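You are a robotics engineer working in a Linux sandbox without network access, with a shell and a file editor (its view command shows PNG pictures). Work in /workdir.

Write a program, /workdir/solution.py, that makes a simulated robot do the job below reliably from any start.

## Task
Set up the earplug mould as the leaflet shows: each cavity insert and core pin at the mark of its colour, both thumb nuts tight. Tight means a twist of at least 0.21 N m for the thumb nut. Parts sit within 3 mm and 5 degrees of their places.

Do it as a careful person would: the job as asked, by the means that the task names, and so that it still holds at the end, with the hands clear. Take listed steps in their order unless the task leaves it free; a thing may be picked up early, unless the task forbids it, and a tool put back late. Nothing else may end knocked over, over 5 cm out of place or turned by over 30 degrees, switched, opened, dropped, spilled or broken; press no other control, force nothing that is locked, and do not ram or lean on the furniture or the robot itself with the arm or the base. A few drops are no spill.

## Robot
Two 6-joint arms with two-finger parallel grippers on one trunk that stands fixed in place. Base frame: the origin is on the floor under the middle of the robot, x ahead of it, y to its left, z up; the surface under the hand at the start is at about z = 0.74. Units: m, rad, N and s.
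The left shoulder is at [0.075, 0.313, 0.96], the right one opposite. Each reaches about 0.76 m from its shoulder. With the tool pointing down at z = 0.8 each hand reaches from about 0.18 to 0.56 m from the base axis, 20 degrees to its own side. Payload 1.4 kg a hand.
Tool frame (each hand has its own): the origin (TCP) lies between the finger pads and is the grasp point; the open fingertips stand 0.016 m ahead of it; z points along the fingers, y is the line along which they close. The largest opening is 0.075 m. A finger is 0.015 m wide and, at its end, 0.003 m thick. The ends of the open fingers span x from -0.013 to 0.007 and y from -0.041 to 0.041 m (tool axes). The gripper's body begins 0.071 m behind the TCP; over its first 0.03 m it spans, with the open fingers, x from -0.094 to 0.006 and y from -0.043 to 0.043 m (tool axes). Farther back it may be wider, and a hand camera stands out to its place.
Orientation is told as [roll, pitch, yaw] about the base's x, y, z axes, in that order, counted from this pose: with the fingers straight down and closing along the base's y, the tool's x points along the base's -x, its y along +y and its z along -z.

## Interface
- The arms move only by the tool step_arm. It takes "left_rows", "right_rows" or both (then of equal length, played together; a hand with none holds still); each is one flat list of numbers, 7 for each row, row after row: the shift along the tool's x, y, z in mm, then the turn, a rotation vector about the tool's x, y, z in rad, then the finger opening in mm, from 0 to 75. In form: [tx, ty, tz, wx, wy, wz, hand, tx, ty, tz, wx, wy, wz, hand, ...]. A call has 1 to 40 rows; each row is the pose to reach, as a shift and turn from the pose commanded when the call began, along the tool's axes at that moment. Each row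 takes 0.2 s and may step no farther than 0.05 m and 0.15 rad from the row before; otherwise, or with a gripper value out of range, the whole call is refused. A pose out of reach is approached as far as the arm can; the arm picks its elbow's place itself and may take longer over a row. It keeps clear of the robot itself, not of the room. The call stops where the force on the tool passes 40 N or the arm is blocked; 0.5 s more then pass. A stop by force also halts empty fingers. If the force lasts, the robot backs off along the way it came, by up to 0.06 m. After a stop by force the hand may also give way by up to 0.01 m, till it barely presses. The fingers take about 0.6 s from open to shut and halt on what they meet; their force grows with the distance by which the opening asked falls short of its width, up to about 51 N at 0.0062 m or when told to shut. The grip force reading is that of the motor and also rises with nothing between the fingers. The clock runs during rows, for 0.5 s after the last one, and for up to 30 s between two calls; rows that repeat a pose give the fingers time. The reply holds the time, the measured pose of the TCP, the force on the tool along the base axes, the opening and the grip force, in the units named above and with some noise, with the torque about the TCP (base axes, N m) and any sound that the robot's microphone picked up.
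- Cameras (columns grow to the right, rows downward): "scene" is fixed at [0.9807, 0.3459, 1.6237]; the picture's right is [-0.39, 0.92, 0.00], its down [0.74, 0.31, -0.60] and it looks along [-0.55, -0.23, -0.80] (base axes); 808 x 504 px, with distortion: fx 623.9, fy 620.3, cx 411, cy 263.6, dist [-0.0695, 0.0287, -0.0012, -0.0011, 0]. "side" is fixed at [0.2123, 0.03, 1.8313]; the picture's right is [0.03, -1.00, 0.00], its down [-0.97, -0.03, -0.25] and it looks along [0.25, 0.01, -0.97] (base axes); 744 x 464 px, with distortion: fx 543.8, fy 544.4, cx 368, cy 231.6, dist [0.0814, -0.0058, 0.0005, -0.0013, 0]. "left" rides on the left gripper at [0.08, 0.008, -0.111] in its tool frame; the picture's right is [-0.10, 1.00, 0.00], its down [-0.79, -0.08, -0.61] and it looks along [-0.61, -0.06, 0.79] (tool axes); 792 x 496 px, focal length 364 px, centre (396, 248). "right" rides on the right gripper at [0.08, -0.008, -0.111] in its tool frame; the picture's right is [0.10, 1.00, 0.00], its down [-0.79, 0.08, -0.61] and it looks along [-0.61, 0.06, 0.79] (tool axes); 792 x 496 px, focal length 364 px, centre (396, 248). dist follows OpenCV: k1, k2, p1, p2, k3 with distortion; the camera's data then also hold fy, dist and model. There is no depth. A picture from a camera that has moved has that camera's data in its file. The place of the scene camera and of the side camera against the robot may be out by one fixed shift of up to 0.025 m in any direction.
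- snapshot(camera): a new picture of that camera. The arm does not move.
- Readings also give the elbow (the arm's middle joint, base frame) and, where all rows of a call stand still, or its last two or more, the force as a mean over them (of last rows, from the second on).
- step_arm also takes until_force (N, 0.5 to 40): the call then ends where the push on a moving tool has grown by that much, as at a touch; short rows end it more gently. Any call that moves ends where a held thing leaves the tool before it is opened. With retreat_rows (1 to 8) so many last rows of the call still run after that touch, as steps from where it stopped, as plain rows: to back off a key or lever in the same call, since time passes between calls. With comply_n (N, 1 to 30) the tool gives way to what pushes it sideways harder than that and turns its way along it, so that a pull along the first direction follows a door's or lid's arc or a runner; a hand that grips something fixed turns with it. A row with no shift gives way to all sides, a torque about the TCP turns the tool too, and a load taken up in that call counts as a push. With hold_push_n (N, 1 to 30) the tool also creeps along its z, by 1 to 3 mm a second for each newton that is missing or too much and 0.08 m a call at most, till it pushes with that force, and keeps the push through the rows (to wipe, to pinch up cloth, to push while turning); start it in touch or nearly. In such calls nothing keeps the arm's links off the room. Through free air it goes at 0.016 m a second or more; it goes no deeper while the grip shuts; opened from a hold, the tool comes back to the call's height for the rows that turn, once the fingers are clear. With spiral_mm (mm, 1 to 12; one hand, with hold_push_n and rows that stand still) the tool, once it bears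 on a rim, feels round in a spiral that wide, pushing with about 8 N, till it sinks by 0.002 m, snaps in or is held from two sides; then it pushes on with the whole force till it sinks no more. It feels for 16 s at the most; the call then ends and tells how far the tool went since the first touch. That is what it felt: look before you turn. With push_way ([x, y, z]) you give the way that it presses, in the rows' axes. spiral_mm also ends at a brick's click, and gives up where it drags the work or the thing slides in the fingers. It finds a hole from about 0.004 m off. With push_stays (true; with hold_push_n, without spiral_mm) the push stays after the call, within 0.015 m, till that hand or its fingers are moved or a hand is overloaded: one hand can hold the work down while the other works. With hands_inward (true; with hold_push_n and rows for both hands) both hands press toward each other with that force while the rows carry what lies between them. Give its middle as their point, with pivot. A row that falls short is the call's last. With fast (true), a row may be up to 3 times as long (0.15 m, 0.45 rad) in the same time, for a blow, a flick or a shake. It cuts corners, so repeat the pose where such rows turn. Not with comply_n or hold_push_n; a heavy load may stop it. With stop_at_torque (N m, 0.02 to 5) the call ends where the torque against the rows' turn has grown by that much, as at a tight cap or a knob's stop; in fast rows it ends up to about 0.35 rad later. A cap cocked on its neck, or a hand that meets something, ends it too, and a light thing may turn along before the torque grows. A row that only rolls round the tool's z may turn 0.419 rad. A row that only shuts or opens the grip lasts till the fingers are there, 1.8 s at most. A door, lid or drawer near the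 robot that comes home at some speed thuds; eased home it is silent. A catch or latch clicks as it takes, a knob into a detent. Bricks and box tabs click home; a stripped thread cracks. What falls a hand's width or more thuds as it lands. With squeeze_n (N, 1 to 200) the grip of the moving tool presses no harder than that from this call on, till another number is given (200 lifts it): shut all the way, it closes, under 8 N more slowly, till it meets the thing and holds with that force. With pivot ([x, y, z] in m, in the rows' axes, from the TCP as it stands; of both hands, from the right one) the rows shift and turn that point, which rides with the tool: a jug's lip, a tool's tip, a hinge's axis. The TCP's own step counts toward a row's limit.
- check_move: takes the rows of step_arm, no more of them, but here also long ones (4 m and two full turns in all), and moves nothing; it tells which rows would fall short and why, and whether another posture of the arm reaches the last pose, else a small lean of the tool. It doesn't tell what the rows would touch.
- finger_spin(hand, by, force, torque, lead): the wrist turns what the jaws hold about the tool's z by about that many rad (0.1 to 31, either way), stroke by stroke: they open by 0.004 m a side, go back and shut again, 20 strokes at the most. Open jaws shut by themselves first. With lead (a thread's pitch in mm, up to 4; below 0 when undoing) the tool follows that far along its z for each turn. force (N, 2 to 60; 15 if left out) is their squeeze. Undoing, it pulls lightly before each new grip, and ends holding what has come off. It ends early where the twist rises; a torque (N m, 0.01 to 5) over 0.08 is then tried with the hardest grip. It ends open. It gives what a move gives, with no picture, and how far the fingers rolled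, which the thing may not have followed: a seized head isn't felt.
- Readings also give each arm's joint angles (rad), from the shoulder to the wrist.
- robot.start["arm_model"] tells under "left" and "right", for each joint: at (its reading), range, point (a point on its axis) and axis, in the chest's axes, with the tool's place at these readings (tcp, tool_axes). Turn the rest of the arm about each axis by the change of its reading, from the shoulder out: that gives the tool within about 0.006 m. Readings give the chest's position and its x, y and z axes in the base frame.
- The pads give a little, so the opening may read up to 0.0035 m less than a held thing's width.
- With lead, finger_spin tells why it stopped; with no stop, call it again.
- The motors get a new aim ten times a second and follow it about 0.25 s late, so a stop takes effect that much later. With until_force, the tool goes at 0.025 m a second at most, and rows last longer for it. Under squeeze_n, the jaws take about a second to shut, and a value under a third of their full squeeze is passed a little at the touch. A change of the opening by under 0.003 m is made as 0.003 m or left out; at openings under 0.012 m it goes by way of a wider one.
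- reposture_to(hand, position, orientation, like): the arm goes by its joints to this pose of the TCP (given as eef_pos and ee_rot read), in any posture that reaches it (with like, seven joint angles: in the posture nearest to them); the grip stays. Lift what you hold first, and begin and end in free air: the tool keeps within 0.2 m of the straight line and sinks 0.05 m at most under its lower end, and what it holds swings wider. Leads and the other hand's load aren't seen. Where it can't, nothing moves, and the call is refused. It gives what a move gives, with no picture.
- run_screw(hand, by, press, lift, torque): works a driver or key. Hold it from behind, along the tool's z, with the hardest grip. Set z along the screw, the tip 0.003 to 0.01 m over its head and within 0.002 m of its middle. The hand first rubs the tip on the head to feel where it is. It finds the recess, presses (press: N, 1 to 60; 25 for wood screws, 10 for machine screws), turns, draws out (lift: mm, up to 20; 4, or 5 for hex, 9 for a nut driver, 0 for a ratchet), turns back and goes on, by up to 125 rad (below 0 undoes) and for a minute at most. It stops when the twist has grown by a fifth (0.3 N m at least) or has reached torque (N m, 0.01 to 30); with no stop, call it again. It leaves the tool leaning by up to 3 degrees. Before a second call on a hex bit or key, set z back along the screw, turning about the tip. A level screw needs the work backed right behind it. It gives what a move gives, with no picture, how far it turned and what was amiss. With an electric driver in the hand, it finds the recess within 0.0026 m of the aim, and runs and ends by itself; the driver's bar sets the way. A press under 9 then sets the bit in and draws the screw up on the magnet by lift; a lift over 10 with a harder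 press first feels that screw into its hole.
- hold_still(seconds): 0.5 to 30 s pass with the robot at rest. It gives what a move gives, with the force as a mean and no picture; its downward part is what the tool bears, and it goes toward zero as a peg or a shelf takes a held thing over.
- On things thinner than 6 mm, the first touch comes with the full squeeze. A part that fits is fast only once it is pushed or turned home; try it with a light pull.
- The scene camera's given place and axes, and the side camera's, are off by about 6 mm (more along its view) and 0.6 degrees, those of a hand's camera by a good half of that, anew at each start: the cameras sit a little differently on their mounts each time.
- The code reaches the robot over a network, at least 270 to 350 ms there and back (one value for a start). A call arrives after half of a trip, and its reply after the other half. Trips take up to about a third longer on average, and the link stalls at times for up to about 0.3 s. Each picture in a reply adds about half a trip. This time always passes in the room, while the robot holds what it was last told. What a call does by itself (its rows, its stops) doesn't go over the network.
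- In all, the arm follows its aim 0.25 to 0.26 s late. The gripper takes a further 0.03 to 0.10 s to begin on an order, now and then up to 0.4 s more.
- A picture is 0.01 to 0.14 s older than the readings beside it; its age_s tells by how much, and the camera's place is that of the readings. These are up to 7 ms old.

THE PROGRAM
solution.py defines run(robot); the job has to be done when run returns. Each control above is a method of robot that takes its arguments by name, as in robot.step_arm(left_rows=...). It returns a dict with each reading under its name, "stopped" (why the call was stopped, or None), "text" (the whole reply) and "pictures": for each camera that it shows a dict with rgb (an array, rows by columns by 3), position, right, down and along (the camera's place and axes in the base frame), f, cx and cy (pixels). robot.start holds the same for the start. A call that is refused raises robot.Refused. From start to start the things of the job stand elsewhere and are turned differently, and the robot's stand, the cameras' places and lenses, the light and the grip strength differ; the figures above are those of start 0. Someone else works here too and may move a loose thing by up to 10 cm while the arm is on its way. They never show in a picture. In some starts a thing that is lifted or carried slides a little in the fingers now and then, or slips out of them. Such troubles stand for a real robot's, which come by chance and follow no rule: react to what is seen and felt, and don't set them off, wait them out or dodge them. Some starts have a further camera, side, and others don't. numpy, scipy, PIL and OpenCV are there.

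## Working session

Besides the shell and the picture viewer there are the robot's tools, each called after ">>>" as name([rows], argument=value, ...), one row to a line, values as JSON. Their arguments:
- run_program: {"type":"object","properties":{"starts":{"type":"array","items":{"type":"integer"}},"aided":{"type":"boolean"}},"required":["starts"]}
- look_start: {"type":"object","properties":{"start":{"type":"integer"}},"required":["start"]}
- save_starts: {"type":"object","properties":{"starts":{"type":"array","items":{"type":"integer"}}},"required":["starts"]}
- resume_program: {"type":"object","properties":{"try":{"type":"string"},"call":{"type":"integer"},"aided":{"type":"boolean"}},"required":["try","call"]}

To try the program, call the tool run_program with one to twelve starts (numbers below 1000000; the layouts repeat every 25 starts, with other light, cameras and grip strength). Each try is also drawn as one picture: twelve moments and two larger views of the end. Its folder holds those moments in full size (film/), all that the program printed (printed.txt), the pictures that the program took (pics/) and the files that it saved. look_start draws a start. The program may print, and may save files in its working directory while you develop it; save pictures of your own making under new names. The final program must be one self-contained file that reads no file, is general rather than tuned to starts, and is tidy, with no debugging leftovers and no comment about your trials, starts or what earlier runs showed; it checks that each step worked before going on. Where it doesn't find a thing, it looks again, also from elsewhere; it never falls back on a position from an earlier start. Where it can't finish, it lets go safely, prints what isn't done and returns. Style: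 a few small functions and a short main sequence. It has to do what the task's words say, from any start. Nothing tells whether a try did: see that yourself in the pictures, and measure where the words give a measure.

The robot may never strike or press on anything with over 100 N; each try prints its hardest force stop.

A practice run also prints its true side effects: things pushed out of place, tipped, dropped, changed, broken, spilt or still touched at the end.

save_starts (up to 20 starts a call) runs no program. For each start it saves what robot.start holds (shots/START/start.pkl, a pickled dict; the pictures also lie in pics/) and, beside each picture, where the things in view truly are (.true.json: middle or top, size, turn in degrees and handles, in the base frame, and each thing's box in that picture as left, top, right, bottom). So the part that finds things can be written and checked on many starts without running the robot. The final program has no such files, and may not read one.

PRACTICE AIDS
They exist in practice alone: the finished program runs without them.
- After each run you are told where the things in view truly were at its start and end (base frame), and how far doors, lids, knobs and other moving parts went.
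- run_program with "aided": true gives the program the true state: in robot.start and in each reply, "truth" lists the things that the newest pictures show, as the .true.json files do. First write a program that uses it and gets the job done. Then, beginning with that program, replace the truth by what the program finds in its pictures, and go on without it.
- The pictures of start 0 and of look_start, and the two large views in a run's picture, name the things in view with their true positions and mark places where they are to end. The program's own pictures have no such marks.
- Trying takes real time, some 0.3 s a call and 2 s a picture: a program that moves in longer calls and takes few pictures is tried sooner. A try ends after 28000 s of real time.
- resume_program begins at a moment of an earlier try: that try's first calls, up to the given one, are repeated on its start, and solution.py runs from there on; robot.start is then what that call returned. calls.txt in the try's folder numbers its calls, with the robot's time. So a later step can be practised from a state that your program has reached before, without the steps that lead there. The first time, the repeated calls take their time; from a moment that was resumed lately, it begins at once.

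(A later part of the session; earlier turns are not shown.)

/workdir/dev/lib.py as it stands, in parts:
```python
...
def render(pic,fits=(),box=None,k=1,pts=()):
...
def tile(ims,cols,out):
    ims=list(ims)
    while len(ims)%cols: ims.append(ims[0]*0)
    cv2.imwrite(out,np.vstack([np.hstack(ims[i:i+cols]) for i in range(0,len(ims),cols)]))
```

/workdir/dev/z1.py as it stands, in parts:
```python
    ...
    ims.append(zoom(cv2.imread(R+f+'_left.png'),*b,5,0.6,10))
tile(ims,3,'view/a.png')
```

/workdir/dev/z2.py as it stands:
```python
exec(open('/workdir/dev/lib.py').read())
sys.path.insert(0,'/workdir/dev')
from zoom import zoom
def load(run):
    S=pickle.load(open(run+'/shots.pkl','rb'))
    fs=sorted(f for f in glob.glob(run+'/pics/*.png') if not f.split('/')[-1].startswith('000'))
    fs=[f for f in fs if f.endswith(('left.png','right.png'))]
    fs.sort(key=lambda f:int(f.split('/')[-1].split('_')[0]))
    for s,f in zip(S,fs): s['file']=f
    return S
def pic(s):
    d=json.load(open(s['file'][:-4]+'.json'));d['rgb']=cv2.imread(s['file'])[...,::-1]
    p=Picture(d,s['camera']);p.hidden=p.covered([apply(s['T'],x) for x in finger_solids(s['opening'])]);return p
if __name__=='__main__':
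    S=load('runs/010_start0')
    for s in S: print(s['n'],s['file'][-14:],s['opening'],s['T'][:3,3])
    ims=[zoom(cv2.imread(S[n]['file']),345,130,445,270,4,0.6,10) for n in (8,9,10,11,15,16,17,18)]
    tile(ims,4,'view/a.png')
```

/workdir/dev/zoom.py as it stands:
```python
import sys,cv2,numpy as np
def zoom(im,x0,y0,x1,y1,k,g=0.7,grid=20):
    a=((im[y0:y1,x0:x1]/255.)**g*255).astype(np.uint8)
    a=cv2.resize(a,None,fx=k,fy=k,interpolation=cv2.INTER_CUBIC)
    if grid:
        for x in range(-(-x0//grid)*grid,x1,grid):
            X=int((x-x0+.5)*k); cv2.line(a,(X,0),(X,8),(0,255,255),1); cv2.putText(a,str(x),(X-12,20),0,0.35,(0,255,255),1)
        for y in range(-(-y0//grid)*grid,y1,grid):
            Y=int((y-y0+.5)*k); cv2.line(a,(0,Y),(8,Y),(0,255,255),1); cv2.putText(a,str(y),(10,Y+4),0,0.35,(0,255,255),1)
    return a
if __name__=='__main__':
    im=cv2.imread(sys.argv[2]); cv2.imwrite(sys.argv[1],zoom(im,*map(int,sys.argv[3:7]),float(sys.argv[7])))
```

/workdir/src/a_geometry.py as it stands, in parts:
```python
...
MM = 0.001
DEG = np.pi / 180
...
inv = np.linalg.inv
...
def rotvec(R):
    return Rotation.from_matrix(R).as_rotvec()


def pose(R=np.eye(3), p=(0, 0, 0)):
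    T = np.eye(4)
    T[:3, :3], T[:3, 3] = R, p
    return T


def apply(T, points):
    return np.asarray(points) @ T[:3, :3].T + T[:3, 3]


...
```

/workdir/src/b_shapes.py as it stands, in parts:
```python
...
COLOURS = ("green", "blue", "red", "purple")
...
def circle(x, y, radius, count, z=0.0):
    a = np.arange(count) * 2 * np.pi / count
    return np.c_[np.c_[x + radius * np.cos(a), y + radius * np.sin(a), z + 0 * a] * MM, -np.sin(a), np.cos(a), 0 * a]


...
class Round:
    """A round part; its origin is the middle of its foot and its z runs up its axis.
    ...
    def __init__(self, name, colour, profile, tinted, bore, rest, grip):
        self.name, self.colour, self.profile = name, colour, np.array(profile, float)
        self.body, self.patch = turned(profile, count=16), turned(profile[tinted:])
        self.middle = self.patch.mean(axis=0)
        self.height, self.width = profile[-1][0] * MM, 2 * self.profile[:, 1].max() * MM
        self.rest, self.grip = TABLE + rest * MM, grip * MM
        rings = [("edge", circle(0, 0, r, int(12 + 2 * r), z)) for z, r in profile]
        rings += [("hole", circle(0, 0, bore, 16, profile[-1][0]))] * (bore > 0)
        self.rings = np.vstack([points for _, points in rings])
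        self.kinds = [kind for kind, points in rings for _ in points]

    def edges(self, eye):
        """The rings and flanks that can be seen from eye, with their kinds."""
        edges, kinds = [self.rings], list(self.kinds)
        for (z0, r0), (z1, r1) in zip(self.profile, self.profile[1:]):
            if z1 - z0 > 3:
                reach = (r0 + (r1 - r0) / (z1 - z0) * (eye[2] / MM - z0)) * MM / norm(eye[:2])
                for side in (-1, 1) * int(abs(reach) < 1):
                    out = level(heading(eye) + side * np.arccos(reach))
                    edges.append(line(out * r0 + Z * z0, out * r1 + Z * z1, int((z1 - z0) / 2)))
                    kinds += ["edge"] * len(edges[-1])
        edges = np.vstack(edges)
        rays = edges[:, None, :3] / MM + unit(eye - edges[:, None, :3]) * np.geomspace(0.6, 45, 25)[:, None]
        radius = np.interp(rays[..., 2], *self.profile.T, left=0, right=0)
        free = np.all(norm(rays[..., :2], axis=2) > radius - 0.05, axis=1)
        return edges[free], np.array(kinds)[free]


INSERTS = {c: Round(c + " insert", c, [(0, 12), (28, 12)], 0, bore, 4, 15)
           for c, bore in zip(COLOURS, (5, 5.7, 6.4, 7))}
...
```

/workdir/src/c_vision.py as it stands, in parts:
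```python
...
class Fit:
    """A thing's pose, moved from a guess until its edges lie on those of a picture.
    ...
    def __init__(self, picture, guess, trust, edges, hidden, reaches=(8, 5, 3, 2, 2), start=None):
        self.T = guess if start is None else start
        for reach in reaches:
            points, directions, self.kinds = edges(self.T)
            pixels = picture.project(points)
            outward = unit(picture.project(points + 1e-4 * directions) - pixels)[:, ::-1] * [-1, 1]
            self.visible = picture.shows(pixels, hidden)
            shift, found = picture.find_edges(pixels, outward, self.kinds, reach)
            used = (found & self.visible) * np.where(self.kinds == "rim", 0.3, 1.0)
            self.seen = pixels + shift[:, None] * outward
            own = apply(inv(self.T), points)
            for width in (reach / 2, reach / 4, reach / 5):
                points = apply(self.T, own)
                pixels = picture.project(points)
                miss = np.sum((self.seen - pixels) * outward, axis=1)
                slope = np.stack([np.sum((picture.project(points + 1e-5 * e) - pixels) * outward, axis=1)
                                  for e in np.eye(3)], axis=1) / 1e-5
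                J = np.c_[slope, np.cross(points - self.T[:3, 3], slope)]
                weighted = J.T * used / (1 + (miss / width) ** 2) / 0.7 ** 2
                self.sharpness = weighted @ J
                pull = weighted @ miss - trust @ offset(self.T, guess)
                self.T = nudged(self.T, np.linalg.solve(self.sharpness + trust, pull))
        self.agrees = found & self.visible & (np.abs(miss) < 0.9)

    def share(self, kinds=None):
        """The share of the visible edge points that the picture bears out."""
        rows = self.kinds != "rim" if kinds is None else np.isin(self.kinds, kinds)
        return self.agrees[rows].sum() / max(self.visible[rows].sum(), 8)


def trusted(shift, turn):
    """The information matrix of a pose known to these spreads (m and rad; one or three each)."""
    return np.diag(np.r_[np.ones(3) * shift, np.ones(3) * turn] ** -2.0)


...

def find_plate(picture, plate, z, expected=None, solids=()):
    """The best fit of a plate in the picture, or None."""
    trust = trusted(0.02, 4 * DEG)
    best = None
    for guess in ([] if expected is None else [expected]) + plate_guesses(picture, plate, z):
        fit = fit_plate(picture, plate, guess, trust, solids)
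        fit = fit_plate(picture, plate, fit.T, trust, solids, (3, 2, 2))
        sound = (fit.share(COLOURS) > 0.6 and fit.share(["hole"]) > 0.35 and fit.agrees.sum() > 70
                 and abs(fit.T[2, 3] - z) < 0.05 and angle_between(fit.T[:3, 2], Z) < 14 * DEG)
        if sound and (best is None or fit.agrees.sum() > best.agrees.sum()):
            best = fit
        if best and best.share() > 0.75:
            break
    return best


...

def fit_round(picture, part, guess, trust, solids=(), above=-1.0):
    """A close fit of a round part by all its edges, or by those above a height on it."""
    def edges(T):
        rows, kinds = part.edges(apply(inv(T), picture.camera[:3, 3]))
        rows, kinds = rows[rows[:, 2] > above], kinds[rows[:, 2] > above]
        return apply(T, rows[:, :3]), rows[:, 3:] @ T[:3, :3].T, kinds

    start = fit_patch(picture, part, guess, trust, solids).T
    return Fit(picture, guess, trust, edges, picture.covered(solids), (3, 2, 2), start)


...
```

>>> run_program(starts=[0])

```text
start 0: the program ran to its end; ended at 162 s after 72 calls; force stops 0; side effects: none; picture: runs/011_start0/film.png
truly, at the start (base frame, m): mould bolster middle [0.492, 0.081, 0.773], turned -145.0 degrees; cavity insert middle [0.457, 0.294, 0.758], turned -96.0 degrees; core pin middle [0.575, 0.267, 0.764], turned -96.0 degrees; cavity insert middle [0.466, 0.39, 0.758], turned -96.0 degrees; core pin middle [0.53, 0.271, 0.764], turned -96.0 degrees; cavity insert middle [0.452, 0.246, 0.758], turned -96.0 degrees; core pin middle [0.583, 0.346, 0.764], turned -96.0 degrees; cavity insert middle [0.462, 0.342, 0.758], turned -96.0 degrees; core pin middle [0.538, 0.351, 0.764], turned -96.0 degrees; mould lid plate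 middle [0.566, -0.146, 0.761], turned -92.0 degrees; filling nozzle middle [0.466, -0.143, 0.76], turned -92.0 degrees; thumb nut middle [0.468, -0.083, 0.752], turned -92.0 degrees; thumb nut middle [0.463, -0.23, 0.752], turned -58.0 degrees; insert tray middle [0.514, 0.313, 0.754], turned -96.0 degrees; plate tray middle [0.516, -0.144, 0.748], turned -92.0 degrees
truly, at the end (base frame, m): mould bolster middle [0.492, 0.081, 0.773], turned -145.0 degrees; cavity insert middle [0.457, 0.294, 0.758], turned -96.0 degrees; core pin middle [0.575, 0.267, 0.764], turned -96.0 degrees; cavity insert middle [0.466, 0.39, 0.758], turned -96.0 degrees; core pin middle [0.53, 0.271, 0.764], turned -96.0 degrees; cavity insert middle [0.452, 0.246, 0.758], turned -96.0 degrees; core pin middle [0.583, 0.346, 0.764], turned -96.0 degrees; cavity insert middle [0.462, 0.342, 0.758], turned -96.0 degrees; core pin middle [0.538, 0.351, 0.764], turned -96.0 degrees; mould lid plate middle [0.566, -0.146, 0.761], turned -92.0 degrees; filling nozzle middle [0.467, -0.142, 0.76], turned -91.0 degrees; thumb nut middle [0.468, -0.084, 0.752], turned -92.0 degrees; thumb nut middle [0.463, -0.23, 0.752], turned -58.0 degrees; plate tray middle [0.516, -0.144, 0.748], turned -92.0 degrees; insert tray middle [0.514, 0.313, 0.754], turned -96.0 degrees
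fingers True [  74.72   -5.81 -101.93]
[480.83  75.12 746.86] [514.    77.65 764.23] [-0.05 -0.09 -0.  ] -145.83062169457511
[510.74  80.19 766.88] [509.79  81.77 764.06] [-0.58 -0.11 -0.  ] -144.64345550520815
[509.98  81.35 763.24] [510.51  80.3  763.8 ] [-0.24 -0.11 -0.  ] -144.69268802022003
[  0.23  -7.33 -15.73 -53.42   7.4  -14.44   0.    38.73 -11.5  112.82  96.24   0.     0.94   0.19  -0.31  -2.51  -3.86  -0.31  -0.01]
thumb nut 10 0.06 [ 1.47 -3.75  0.77 -0.07  0.1  -0.43] [482.98 -82.61 743.89] 0.61
thumb nut 10 0.02 [ 0.56 -1.13  1.76  0.15 -0.25 -0.17] [483.81 -83.45 743.85] 0.58
thumb nut 10 0 [-0.04 -0.25  1.33  0.13 -0.25 -0.07] [483.71 -83.8  743.65] 0.58
gap 0.0269 [-0.02  0.08  0.    0.02  0.01  0.  ]
back [-0.59 -1.23  0.71  0.04 -0.02 -0.02]
nozzle 10 0.06 [-0.02 -1.28 -1.81 -0.03  0.15 -0.18] [ 479.84 -143.53  745.89] 0.69
nozzle 10 0.02 [ 0.07 -1.18  0.36  0.04 -0.05 -0.13] [ 480.72 -143.97  745.97] 0.45
nozzle 10 0 [ 0.87 -0.11  1.24  0.09 -0.17 -0.13] [ 480.3  -144.25  745.91] 0.7
gap 0.0182 [-0.23 -0.09 -0.7   0.01 -0.02  0.  ]
back [ 0.39  1.12  1.45  0.   -0.04  0.18]
[[ -9.27 -34.01 -19.1  -15.27 -16.94 -15.91]
 [  7.24  24.16  12.6   14.    17.24  14.44]]
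0 [-0.81 -0.52 -2.23  0.03  0.42  0.02] [ 1.88 -6.52 -2.66  1.73  0.54  2.29]
0 [-0.08  2.62  3.23 -0.09 -0.66  0.04] [-8.87 14.68  0.14 -3.22  0.93 -8.22]
0 [ 0.33  1.62 -0.5   0.01  0.01 -0.13] [-4.72 -1.91  0.27  1.51  0.15 -7.1 ]
0 [ 0.61  0.51  3.27 -0.14 -0.63 -0.07] [-2.06 10.19  4.76 -3.53  0.09 -3.37]
reposture [-0.04 -0.34  1.21  0.    0.02 -0.03]
1 [-0.26 -1.03 -1.55 -0.04  0.15 -0.08] [ 3.09 -3.32 -2.87  3.56 -0.72  1.73]
1 [ 0.29  0.28  2.24 -0.14 -0.56  0.33] [-2.27  9.87  0.71 -0.37 -0.22  3.49]
1 [ 0.35 -0.14 -2.   -0.06 -0.   -0.08] [ 0.17 -3.71 -3.8   7.57 -0.9  -1.26]
1 [-0.7  -0.09 -0.69 -0.01  0.02 -0.14] [ 1.31  1.68 -4.55  2.53 -0.11 -1.23]
reposture [-0.03 -0.55  0.96  0.    0.   -0.03]
2 [ 0.48 -1.45 -0.24 -0.05  0.31  0.06] [ 3.92 -6.9   6.54 -4.99 -0.99  5.04]
2 [ 0.55  0.5   0.57 -0.13 -0.53 -0.11] [-2.02  7.37 -3.53  5.72 -0.19 -4.  ]
2 [ 0.23 -0.73 -1.14 -0.06  0.05 -0.05] [ 2.02 -3.09 -1.19  3.4  -1.06  1.05]
2 [-0.59 -1.01  0.25 -0.07 -0.27  0.22] [ 3.35  6.09 -4.32  3.14 -0.2   7.2 ]
reposture [-0.08 -0.36  0.    0.73  0.   -0.05]
```

```bash
cd /workdir && cat > dev/z3.py <<'E'
__name__='x'
exec(open('/workdir/dev/z2.py').read())
S=load('runs/011_start0')
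ims=[zoom(cv2.imread(S[n]['file']),340,130,450,270,3.6,0.6,10) for n in (7,9,10,11,14,16,17,18)]
tile(ims,4,'view/a.png')
E
python3 dev/z3.py
```

```text
(no output)
```

View /workdir/view/a.png

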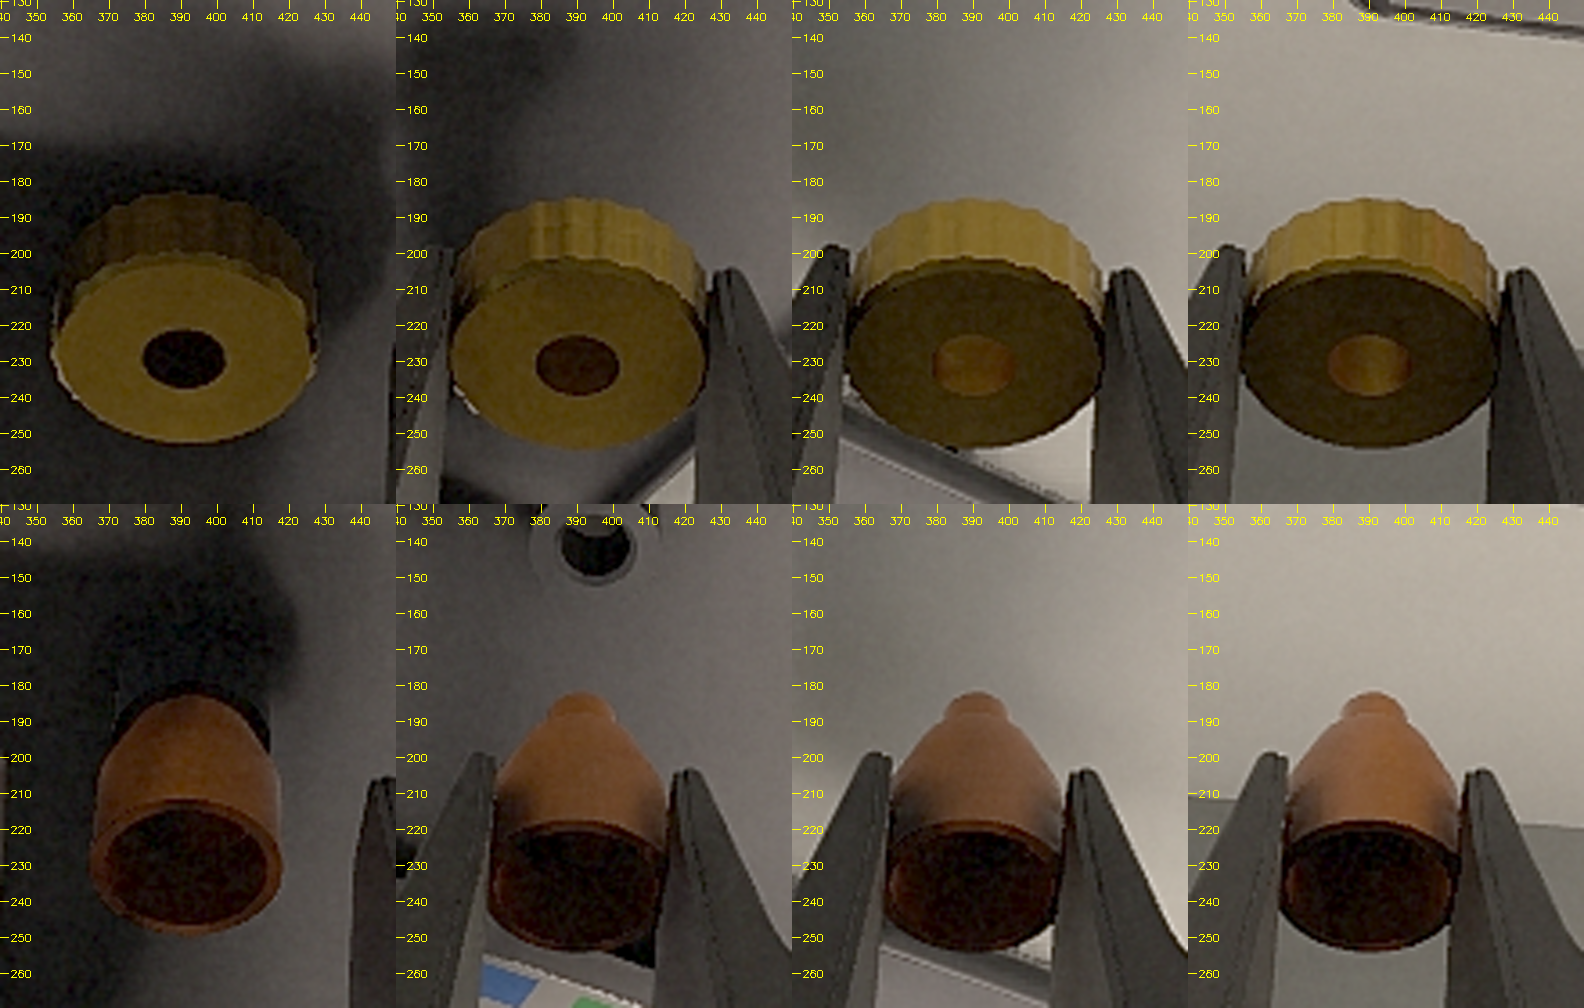

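```bash
cd /workdir && python3 - <<'E'
s=open('src/b_shapes.py').read()
s=s.replace('''        rings = [("edge", circle(0, 0, r, int(12 + 2 * r), z)) for z, r in profile]
        rings += [("hole", circle(0, 0, bore, 16, profile[-1][0]))] * (bore > 0)
        self.rings = np.vstack([points for _, points in rings])
        self.kinds = [kind for kind, points in rings for _ in points]
''','''        self.tint = (profile[tinted][0] - 0.1) * MM
        rings = [*profile, (profile[-1][0], bore)] if bore else profile
        self.rings = np.vstack([circle(0, 0, r, int(12 + 2 * r), z) for z, r in rings])
''')
s=s.replace("edges, kinds = [self.rings], list(self.kinds)","edges = [self.rings]").replace('''                    kinds += ["edge"] * len(edges[-1])
''','').replace("return edges[free], np.array(kinds)[free]",'return edges[free], np.where(edges[free, 2] > self.tint, "edge", "rim")')
open('src/b_shapes.py','w').write(s)
s=open('src/c_vision.py').read()
s=s.replace(''', solids=(), above=-1.0):
    """A close fit of a round part by all its edges, or by those above a height on it."""''',''', solids=()):
    """A close fit of a round part by all its edges."""''').replace('''        rows, kinds = rows[rows[:, 2] > above], kinds[rows[:, 2] > above]
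''','')
s=s.replace("        self.agrees = found","        self.miss = np.where(found & self.visible, miss, 9)\n        self.agrees = found")
open('src/c_vision.py','w').write(s)
E
cat > dev/prof.py <<'E'
__name__='x'
exec(open('/workdir/dev/z2.py').read())
from scipy.optimize import minimize
S10=load('runs/010_start0');S11=load('runs/011_start0')
def views(S,part,at,tray,hand):
    out=[(pic(S[n]),pose(p=at)) for n in tray]
    H=inv(S[hand[0]]['T'])@pose(p=at)
    return out+[(pic(S[n]),S[n]['T']@H) for n in hand[1:]]
tr=trusted(.005,1*DEG)
def fits(part,V): return [fit_round(p,part,T,tr) for p,T in V]
def fine(part,V):
    out=[]
    for p,T in V:
        def edges(T):
            rows,kinds=part.edges(apply(inv(T),p.camera[:3,3]));return apply(T,rows[:,:3]),rows[:,3:]@T[:3,:3].T,kinds
        out.append(Fit(p,T,tr,edges,p.hidden,(2,2)))
    return out
jobs={
 'pin':(lambda x:Round('p','blue',[(0,.6),(x[0],x[1]),(x[2],x[1]),(x[2],x[3]),(x[4],x[3]),(x[4],8),(36,x[5])],5,0,6,26),[2,2,12,4,22,7.5],views(S10,None,(.5252,.2682,.746),(6,7),(8,9,10,11))),
 'nut':(lambda x:Round('p','brass',[(0,9),(x[0],9),(x[0],x[1]),(16,x[1])],0,x[2],4,6),[7,13.8,4.6],views(S11,None,(.4837,-.0838,.744),(5,6,7),(8,9,10,11))),
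 'noz':(lambda x:Round('p','orange',[(0,x[0]),(x[1],x[0]),(x[1],x[2]),(x[3],x[4]),(29,10)],2,x[5],6,19),[4,7,5,19,9.6,8.6],views(S11,None,(.4803,-.1442,.746),(13,14),(15,16,17,18))),
 'ins':(lambda x:Round('p','purple',[(0,x[0]),(28,12)],0,x[1],4,15),[12,7],views(S10,None,(.4594,.3392,.744),(19,20,21),(22,23,24,25))),
}
ims=[]
for name in sys.argv[1:]:
    make,x0,V=jobs[name]
    V=[(p,f.T) for (p,_),f in zip(V,fits(make(x0),V))]
    def cost(x): return -np.mean([np.exp(-(f.miss[f.visible]/.6)**2).mean() for f in fine(make(x),V)])
    r=minimize(cost,x0,method='Nelder-Mead',options=dict(maxfev=160,initial_simplex=np.array(x0)+np.r_[np.zeros((1,len(x0))),np.eye(len(x0))*.5]))
    print(name,cost(x0),r.fun,r.x)
    F=fine(make(r.x),V)
    for (p,_),f in zip(V,F): print('  ',f.T[:3,3]*1000,rotvec(f.T[:3,:3])/DEG,round(f.share(),2))
    ims+=[render(p,[f],(345,130,445,270),3.5) for (p,_),f in list(zip(V,F))[-4:]]
tile(ims,4,'view/a.png')
E
python3 dev/prof.py pin nut noz ins
```

```text
pin -0.5297300317174932 -0.7006514273273039 [ 1.713  2.219 12.892  3.834 22.035  6.912]
   [527.126 267.801 743.79 ] [-0.145  1.085  0.001] 0.89
   [526.625 267.953 744.018] [0.253 0.891 0.001] 0.9
   [528.482 267.356 785.837] [ 0.168  1.618 -0.003] 1.0
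   [335.12  249.491 783.783] [0.127 1.658 0.175] 0.96
   [492.303 248.22  858.484] [ -0.797 -18.176   3.207] 1.0
nut -0.583602289157566 -0.6516392662445872 [ 6.603 14.03   4.9  ]
   [485.069 -80.899 737.988] [ 0.379  0.181 -0.003] 0.88
   [486.733 -81.758 738.781] [ 0.2   -0.445 -0.   ] 0.84
   [486.235 -82.097 739.83 ] [ 0.439 -0.178  0.001] 0.84
   [482.77  -84.007 777.422] [-0.095  0.778  0.005] 0.85
   [ 335.182 -246.078  800.294] [0.222 0.46  0.266] 0.87
   [ 484.359 -251.571  871.147] [  6.735 -28.407 -26.325] 0.88
noz -0.4984681035500264 -0.5530412571227998 [ 3.33   7.311  5.289 18.992 10.126  8.527]
   [ 481.308 -143.723  745.665] [-0.945  1.72  -0.002] 0.78
   [ 481.948 -143.377  745.061] [-0.135  1.538 -0.003] 0.83
   [ 480.151 -145.341  791.811] [-0.294 -1.772  0.003] 0.78
   [ 331.333 -249.083  795.201] [ 0.168 -1.394  0.228] 0.72
   [ 487.316 -250.773  869.744] [  5.245 -29.672 -19.696] 0.68
ins -0.7136562421835083 -0.8238251418567762 [12.592  6.939]
   [465.114 338.958 734.632] [-0.054 -1.284  0.001] 0.96
   [464.61  339.231 736.68 ] [ 0.158 -1.221 -0.001] 0.96
   [464.784 339.227 737.302] [ 0.02  -1.143 -0.007] 0.95
   [463.786 339.477 781.663] [-0.264 -0.662  0.007] 0.93
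   [336.315 248.919 789.223] [-0.233 -1.025 -0.057] 0.93
   [500.205 249.583 877.388] [  1.728 -41.237  -5.477] 1.0
```

View /workdir/view/a.png

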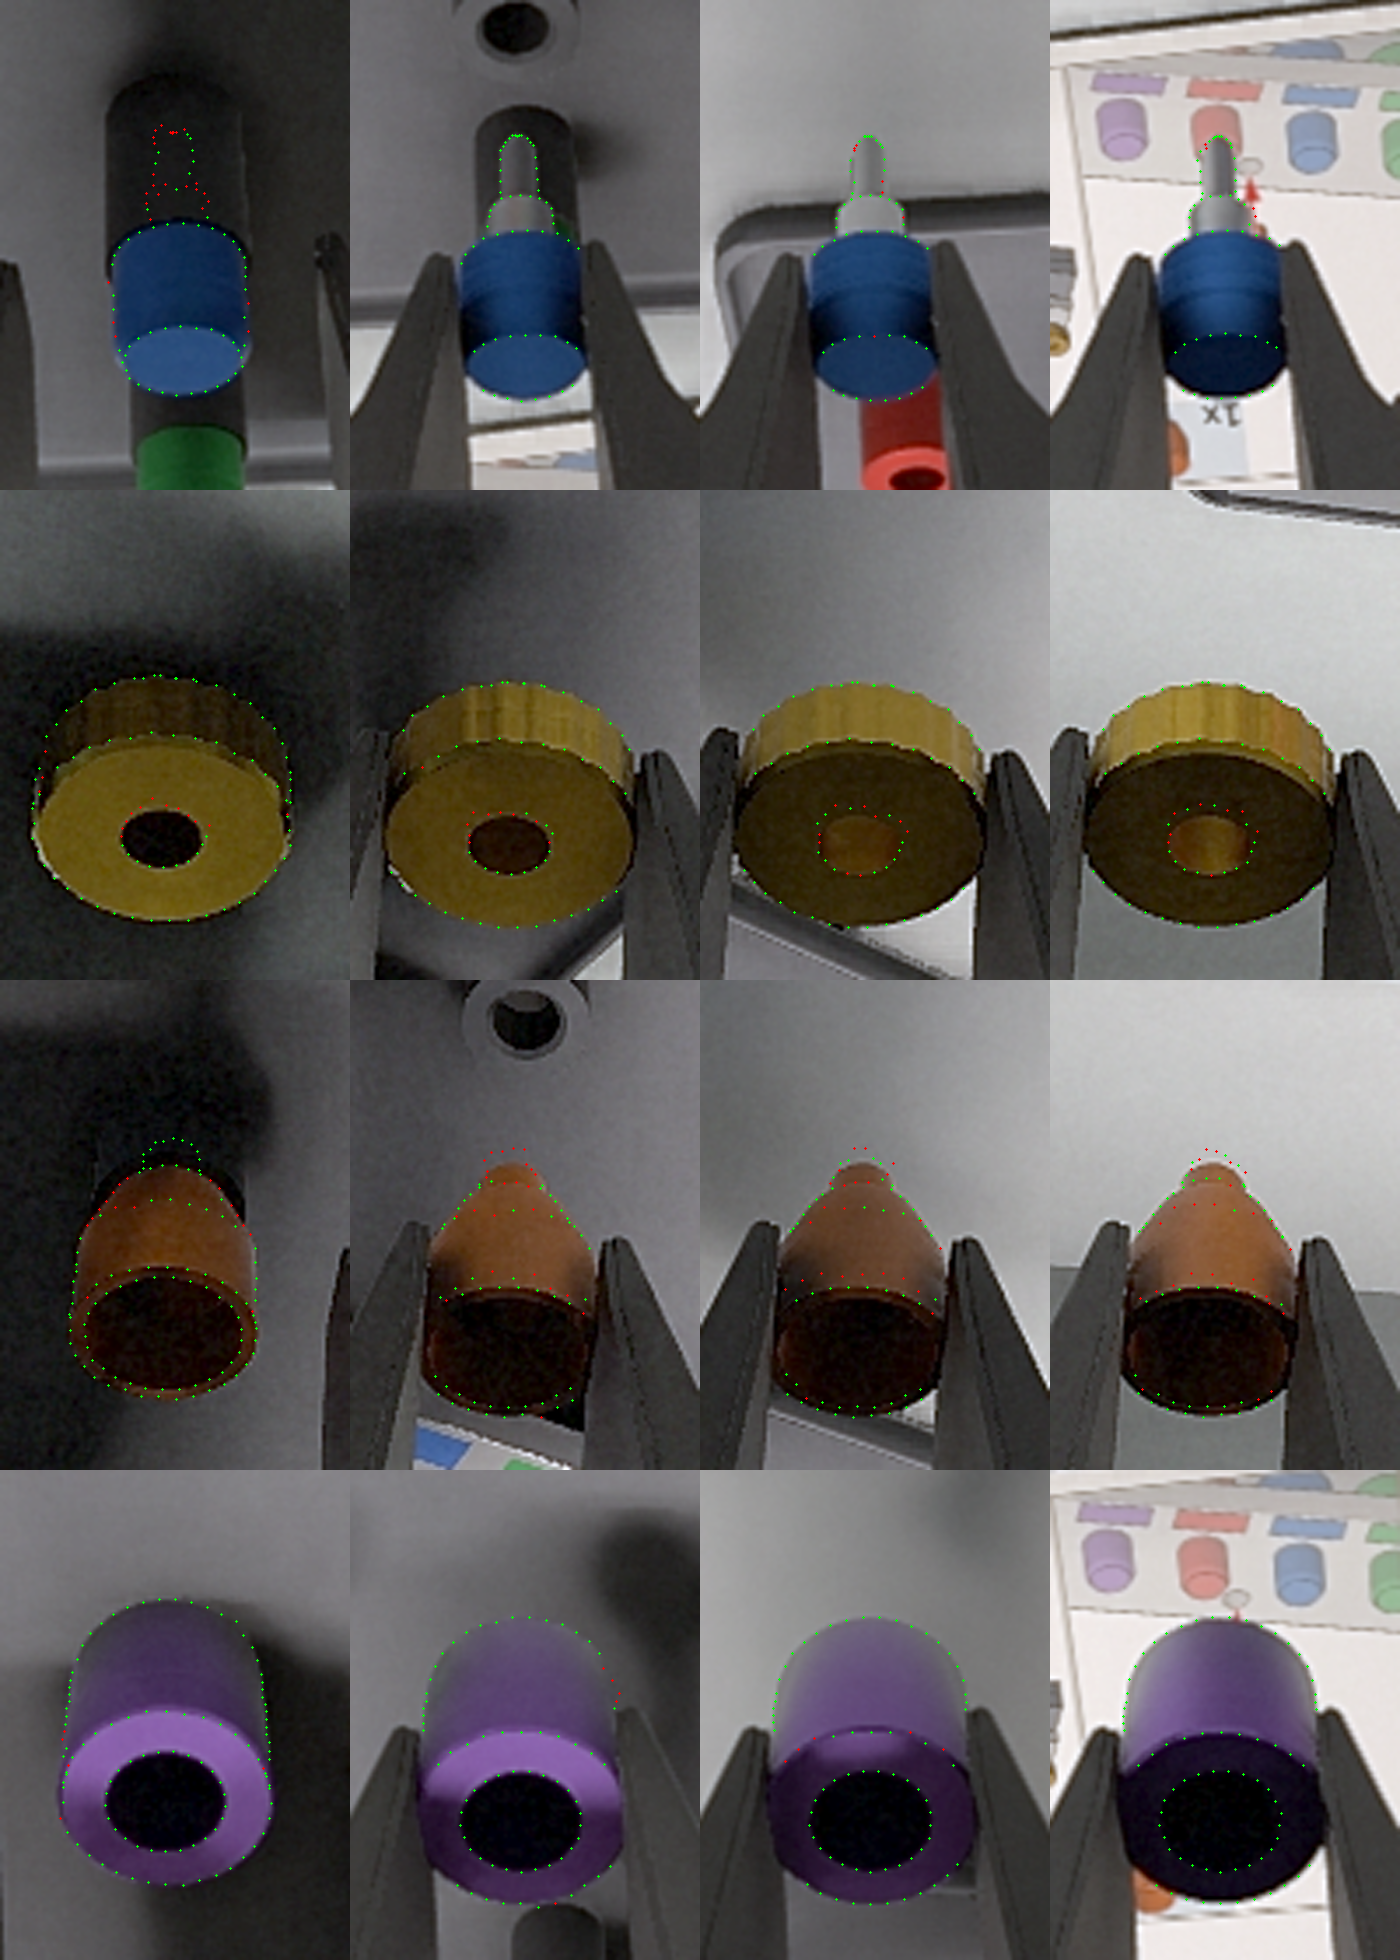

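```bash
cd /workdir && python3 - <<'E'
s=open('src/b_shapes.py').read()
s=s.replace('''        rings = [*profile, (profile[-1][0], bore)] if bore else profile
''','''        slopes = np.arctan2(*np.diff(self.profile, axis=0).T)
        rings = [*self.profile[np.r_[True, np.abs(np.diff(slopes)) > 0.8, True]]] + [(profile[-1][0], bore)] * (bore > 0)
''')
i=s.index('INSERTS = ')
s=s[:i]+'''INSERTS = {c: Round(c + " insert", c, [(0.8, 12), (27.6, 11.4)], 0, bore, 4, 17)
           for c, bore in zip(COLOURS, (5, 5.5, 6, 6.5))}
PINS = {c: Round(c + " pin", c, [(0.3, 1), (2, 2.2), (13, 2.2), (13, 3.8), (22.1, 3.8), (22.1, 7.9), (36, 6.8)],
                 5, 0, 6, 26) for c in COLOURS}
NUT = Round("thumb nut", "brass", [(0, 9), (6.6, 9), (6.6, 13.6), (15.7, 13.4)], 0, 4.6, 4, 7)
NOZZLE = Round("nozzle", "orange", [(0.5, 3.8), (8, 3.8), (8, 5), (19, 10), (29, 10)], 2, 8.5, 6, 19)
'''
open('src/b_shapes.py','w').write(s)
s=open('dev/prof.py').read()
s=s.replace("[(0,x[0]),(x[1],x[0]),(x[1],x[2]),(x[3],x[4]),(29,10)],2,x[5],6,19),[4,7,5,19,9.6,8.6],views(S11,None,(.4803,-.1442,.746),(13,14),(15,16,17,18))","[(x[6],x[0]),(x[1],x[0]),(x[1],x[2]),(x[3],x[4]),(29,10)],2,x[5],6,19),[3.9,8,5,19,9.6,8.6,1.5],views(S11,None,(.4803,-.1442,.746),(),(15,16,17,18))")
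s=s.replace("tile(ims,4","tile(ims,3").replace("3.5)","5)")
open('dev/prof.py','w').write(s)
E
python3 dev/prof.py noz
```

```text
Traceback (most recent call last):
  File "/workdir/dev/prof.py", line 29, in <module>
    r=minimize(cost,x0,method='Nelder-Mead',options=dict(maxfev=160,initial_simplex=np.array(x0)+np.r_[np.zeros((1,len(x0))),np.eye(len(x0))*.5]))
  File "/workdir/dev/prof.py", line 28, in cost
    def cost(x): return -np.mean([np.exp(-(f.miss[f.visible]/.6)**2).mean() for f in fine(make(x),V)])
                                                                                          ~~~~^^^
  File "/workdir/dev/prof.py", line 21, in <lambda>
    'noz':(lambda x:Round('p','orange',[(x[6],x[0]),(x[1],x[0]),(x[1],x[2]),(x[3],x[4]),(29,10)],2,x[5],6,19),[3.9,8,5,19,9.6,8.6,1.5],views(S11,None,(.4803,-.1442,.746),(),(15,16,17,18))),
                    ~~~~~^^^^^^^^^^^^^^^^^^^^^^^^^^^^^^^^^^^^^^^^^^^^^^^^^^^^^^^^^^^^^^^^^^^^^^^^^^^^^^^^^^^^
  File "<string>", line 156, in __init__
TypeError: can't multiply sequence by non-int of type 'numpy.bool'
```

View /workdir/view/a.png

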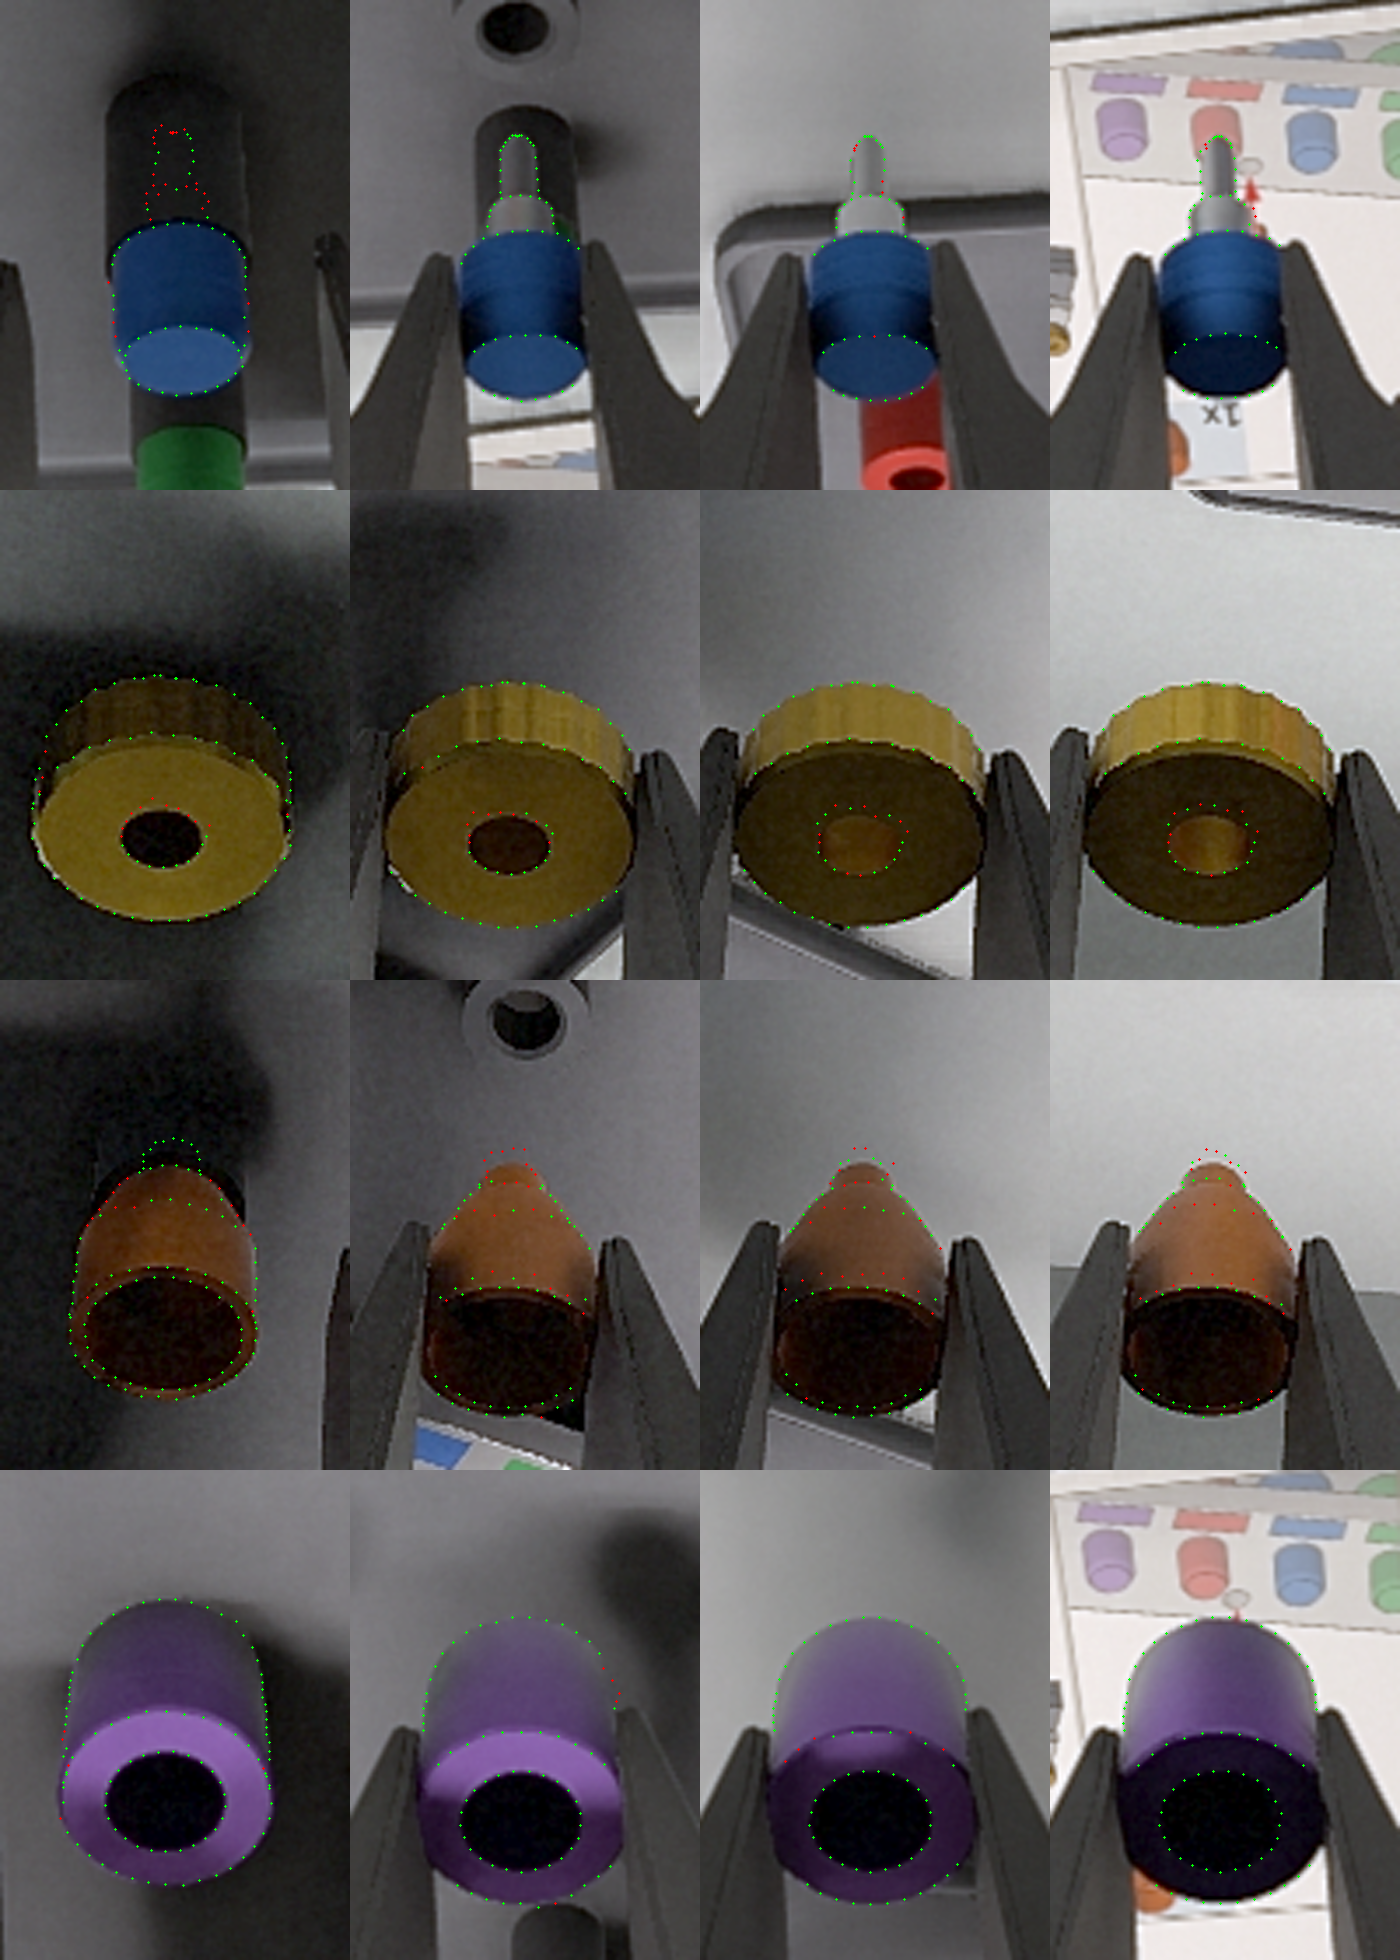

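```bash
cd /workdir && sed -i 's/\* (bore > 0)/* int(bore > 0)/' src/b_shapes.py && python3 dev/prof.py noz
```

```text
noz -0.5158579358134823 -0.6466397459940856 [ 2.711  8.566  5.881 18.484  9.925  8.779  0.877]
   [ 480.641 -145.002  790.932] [-0.29  -0.882  0.001] 0.89
   [ 331.594 -248.896  794.616] [-0.035 -0.351  0.229] 0.81
   [ 488.344 -250.765  869.311] [  4.952 -29.107 -19.766] 0.85
```

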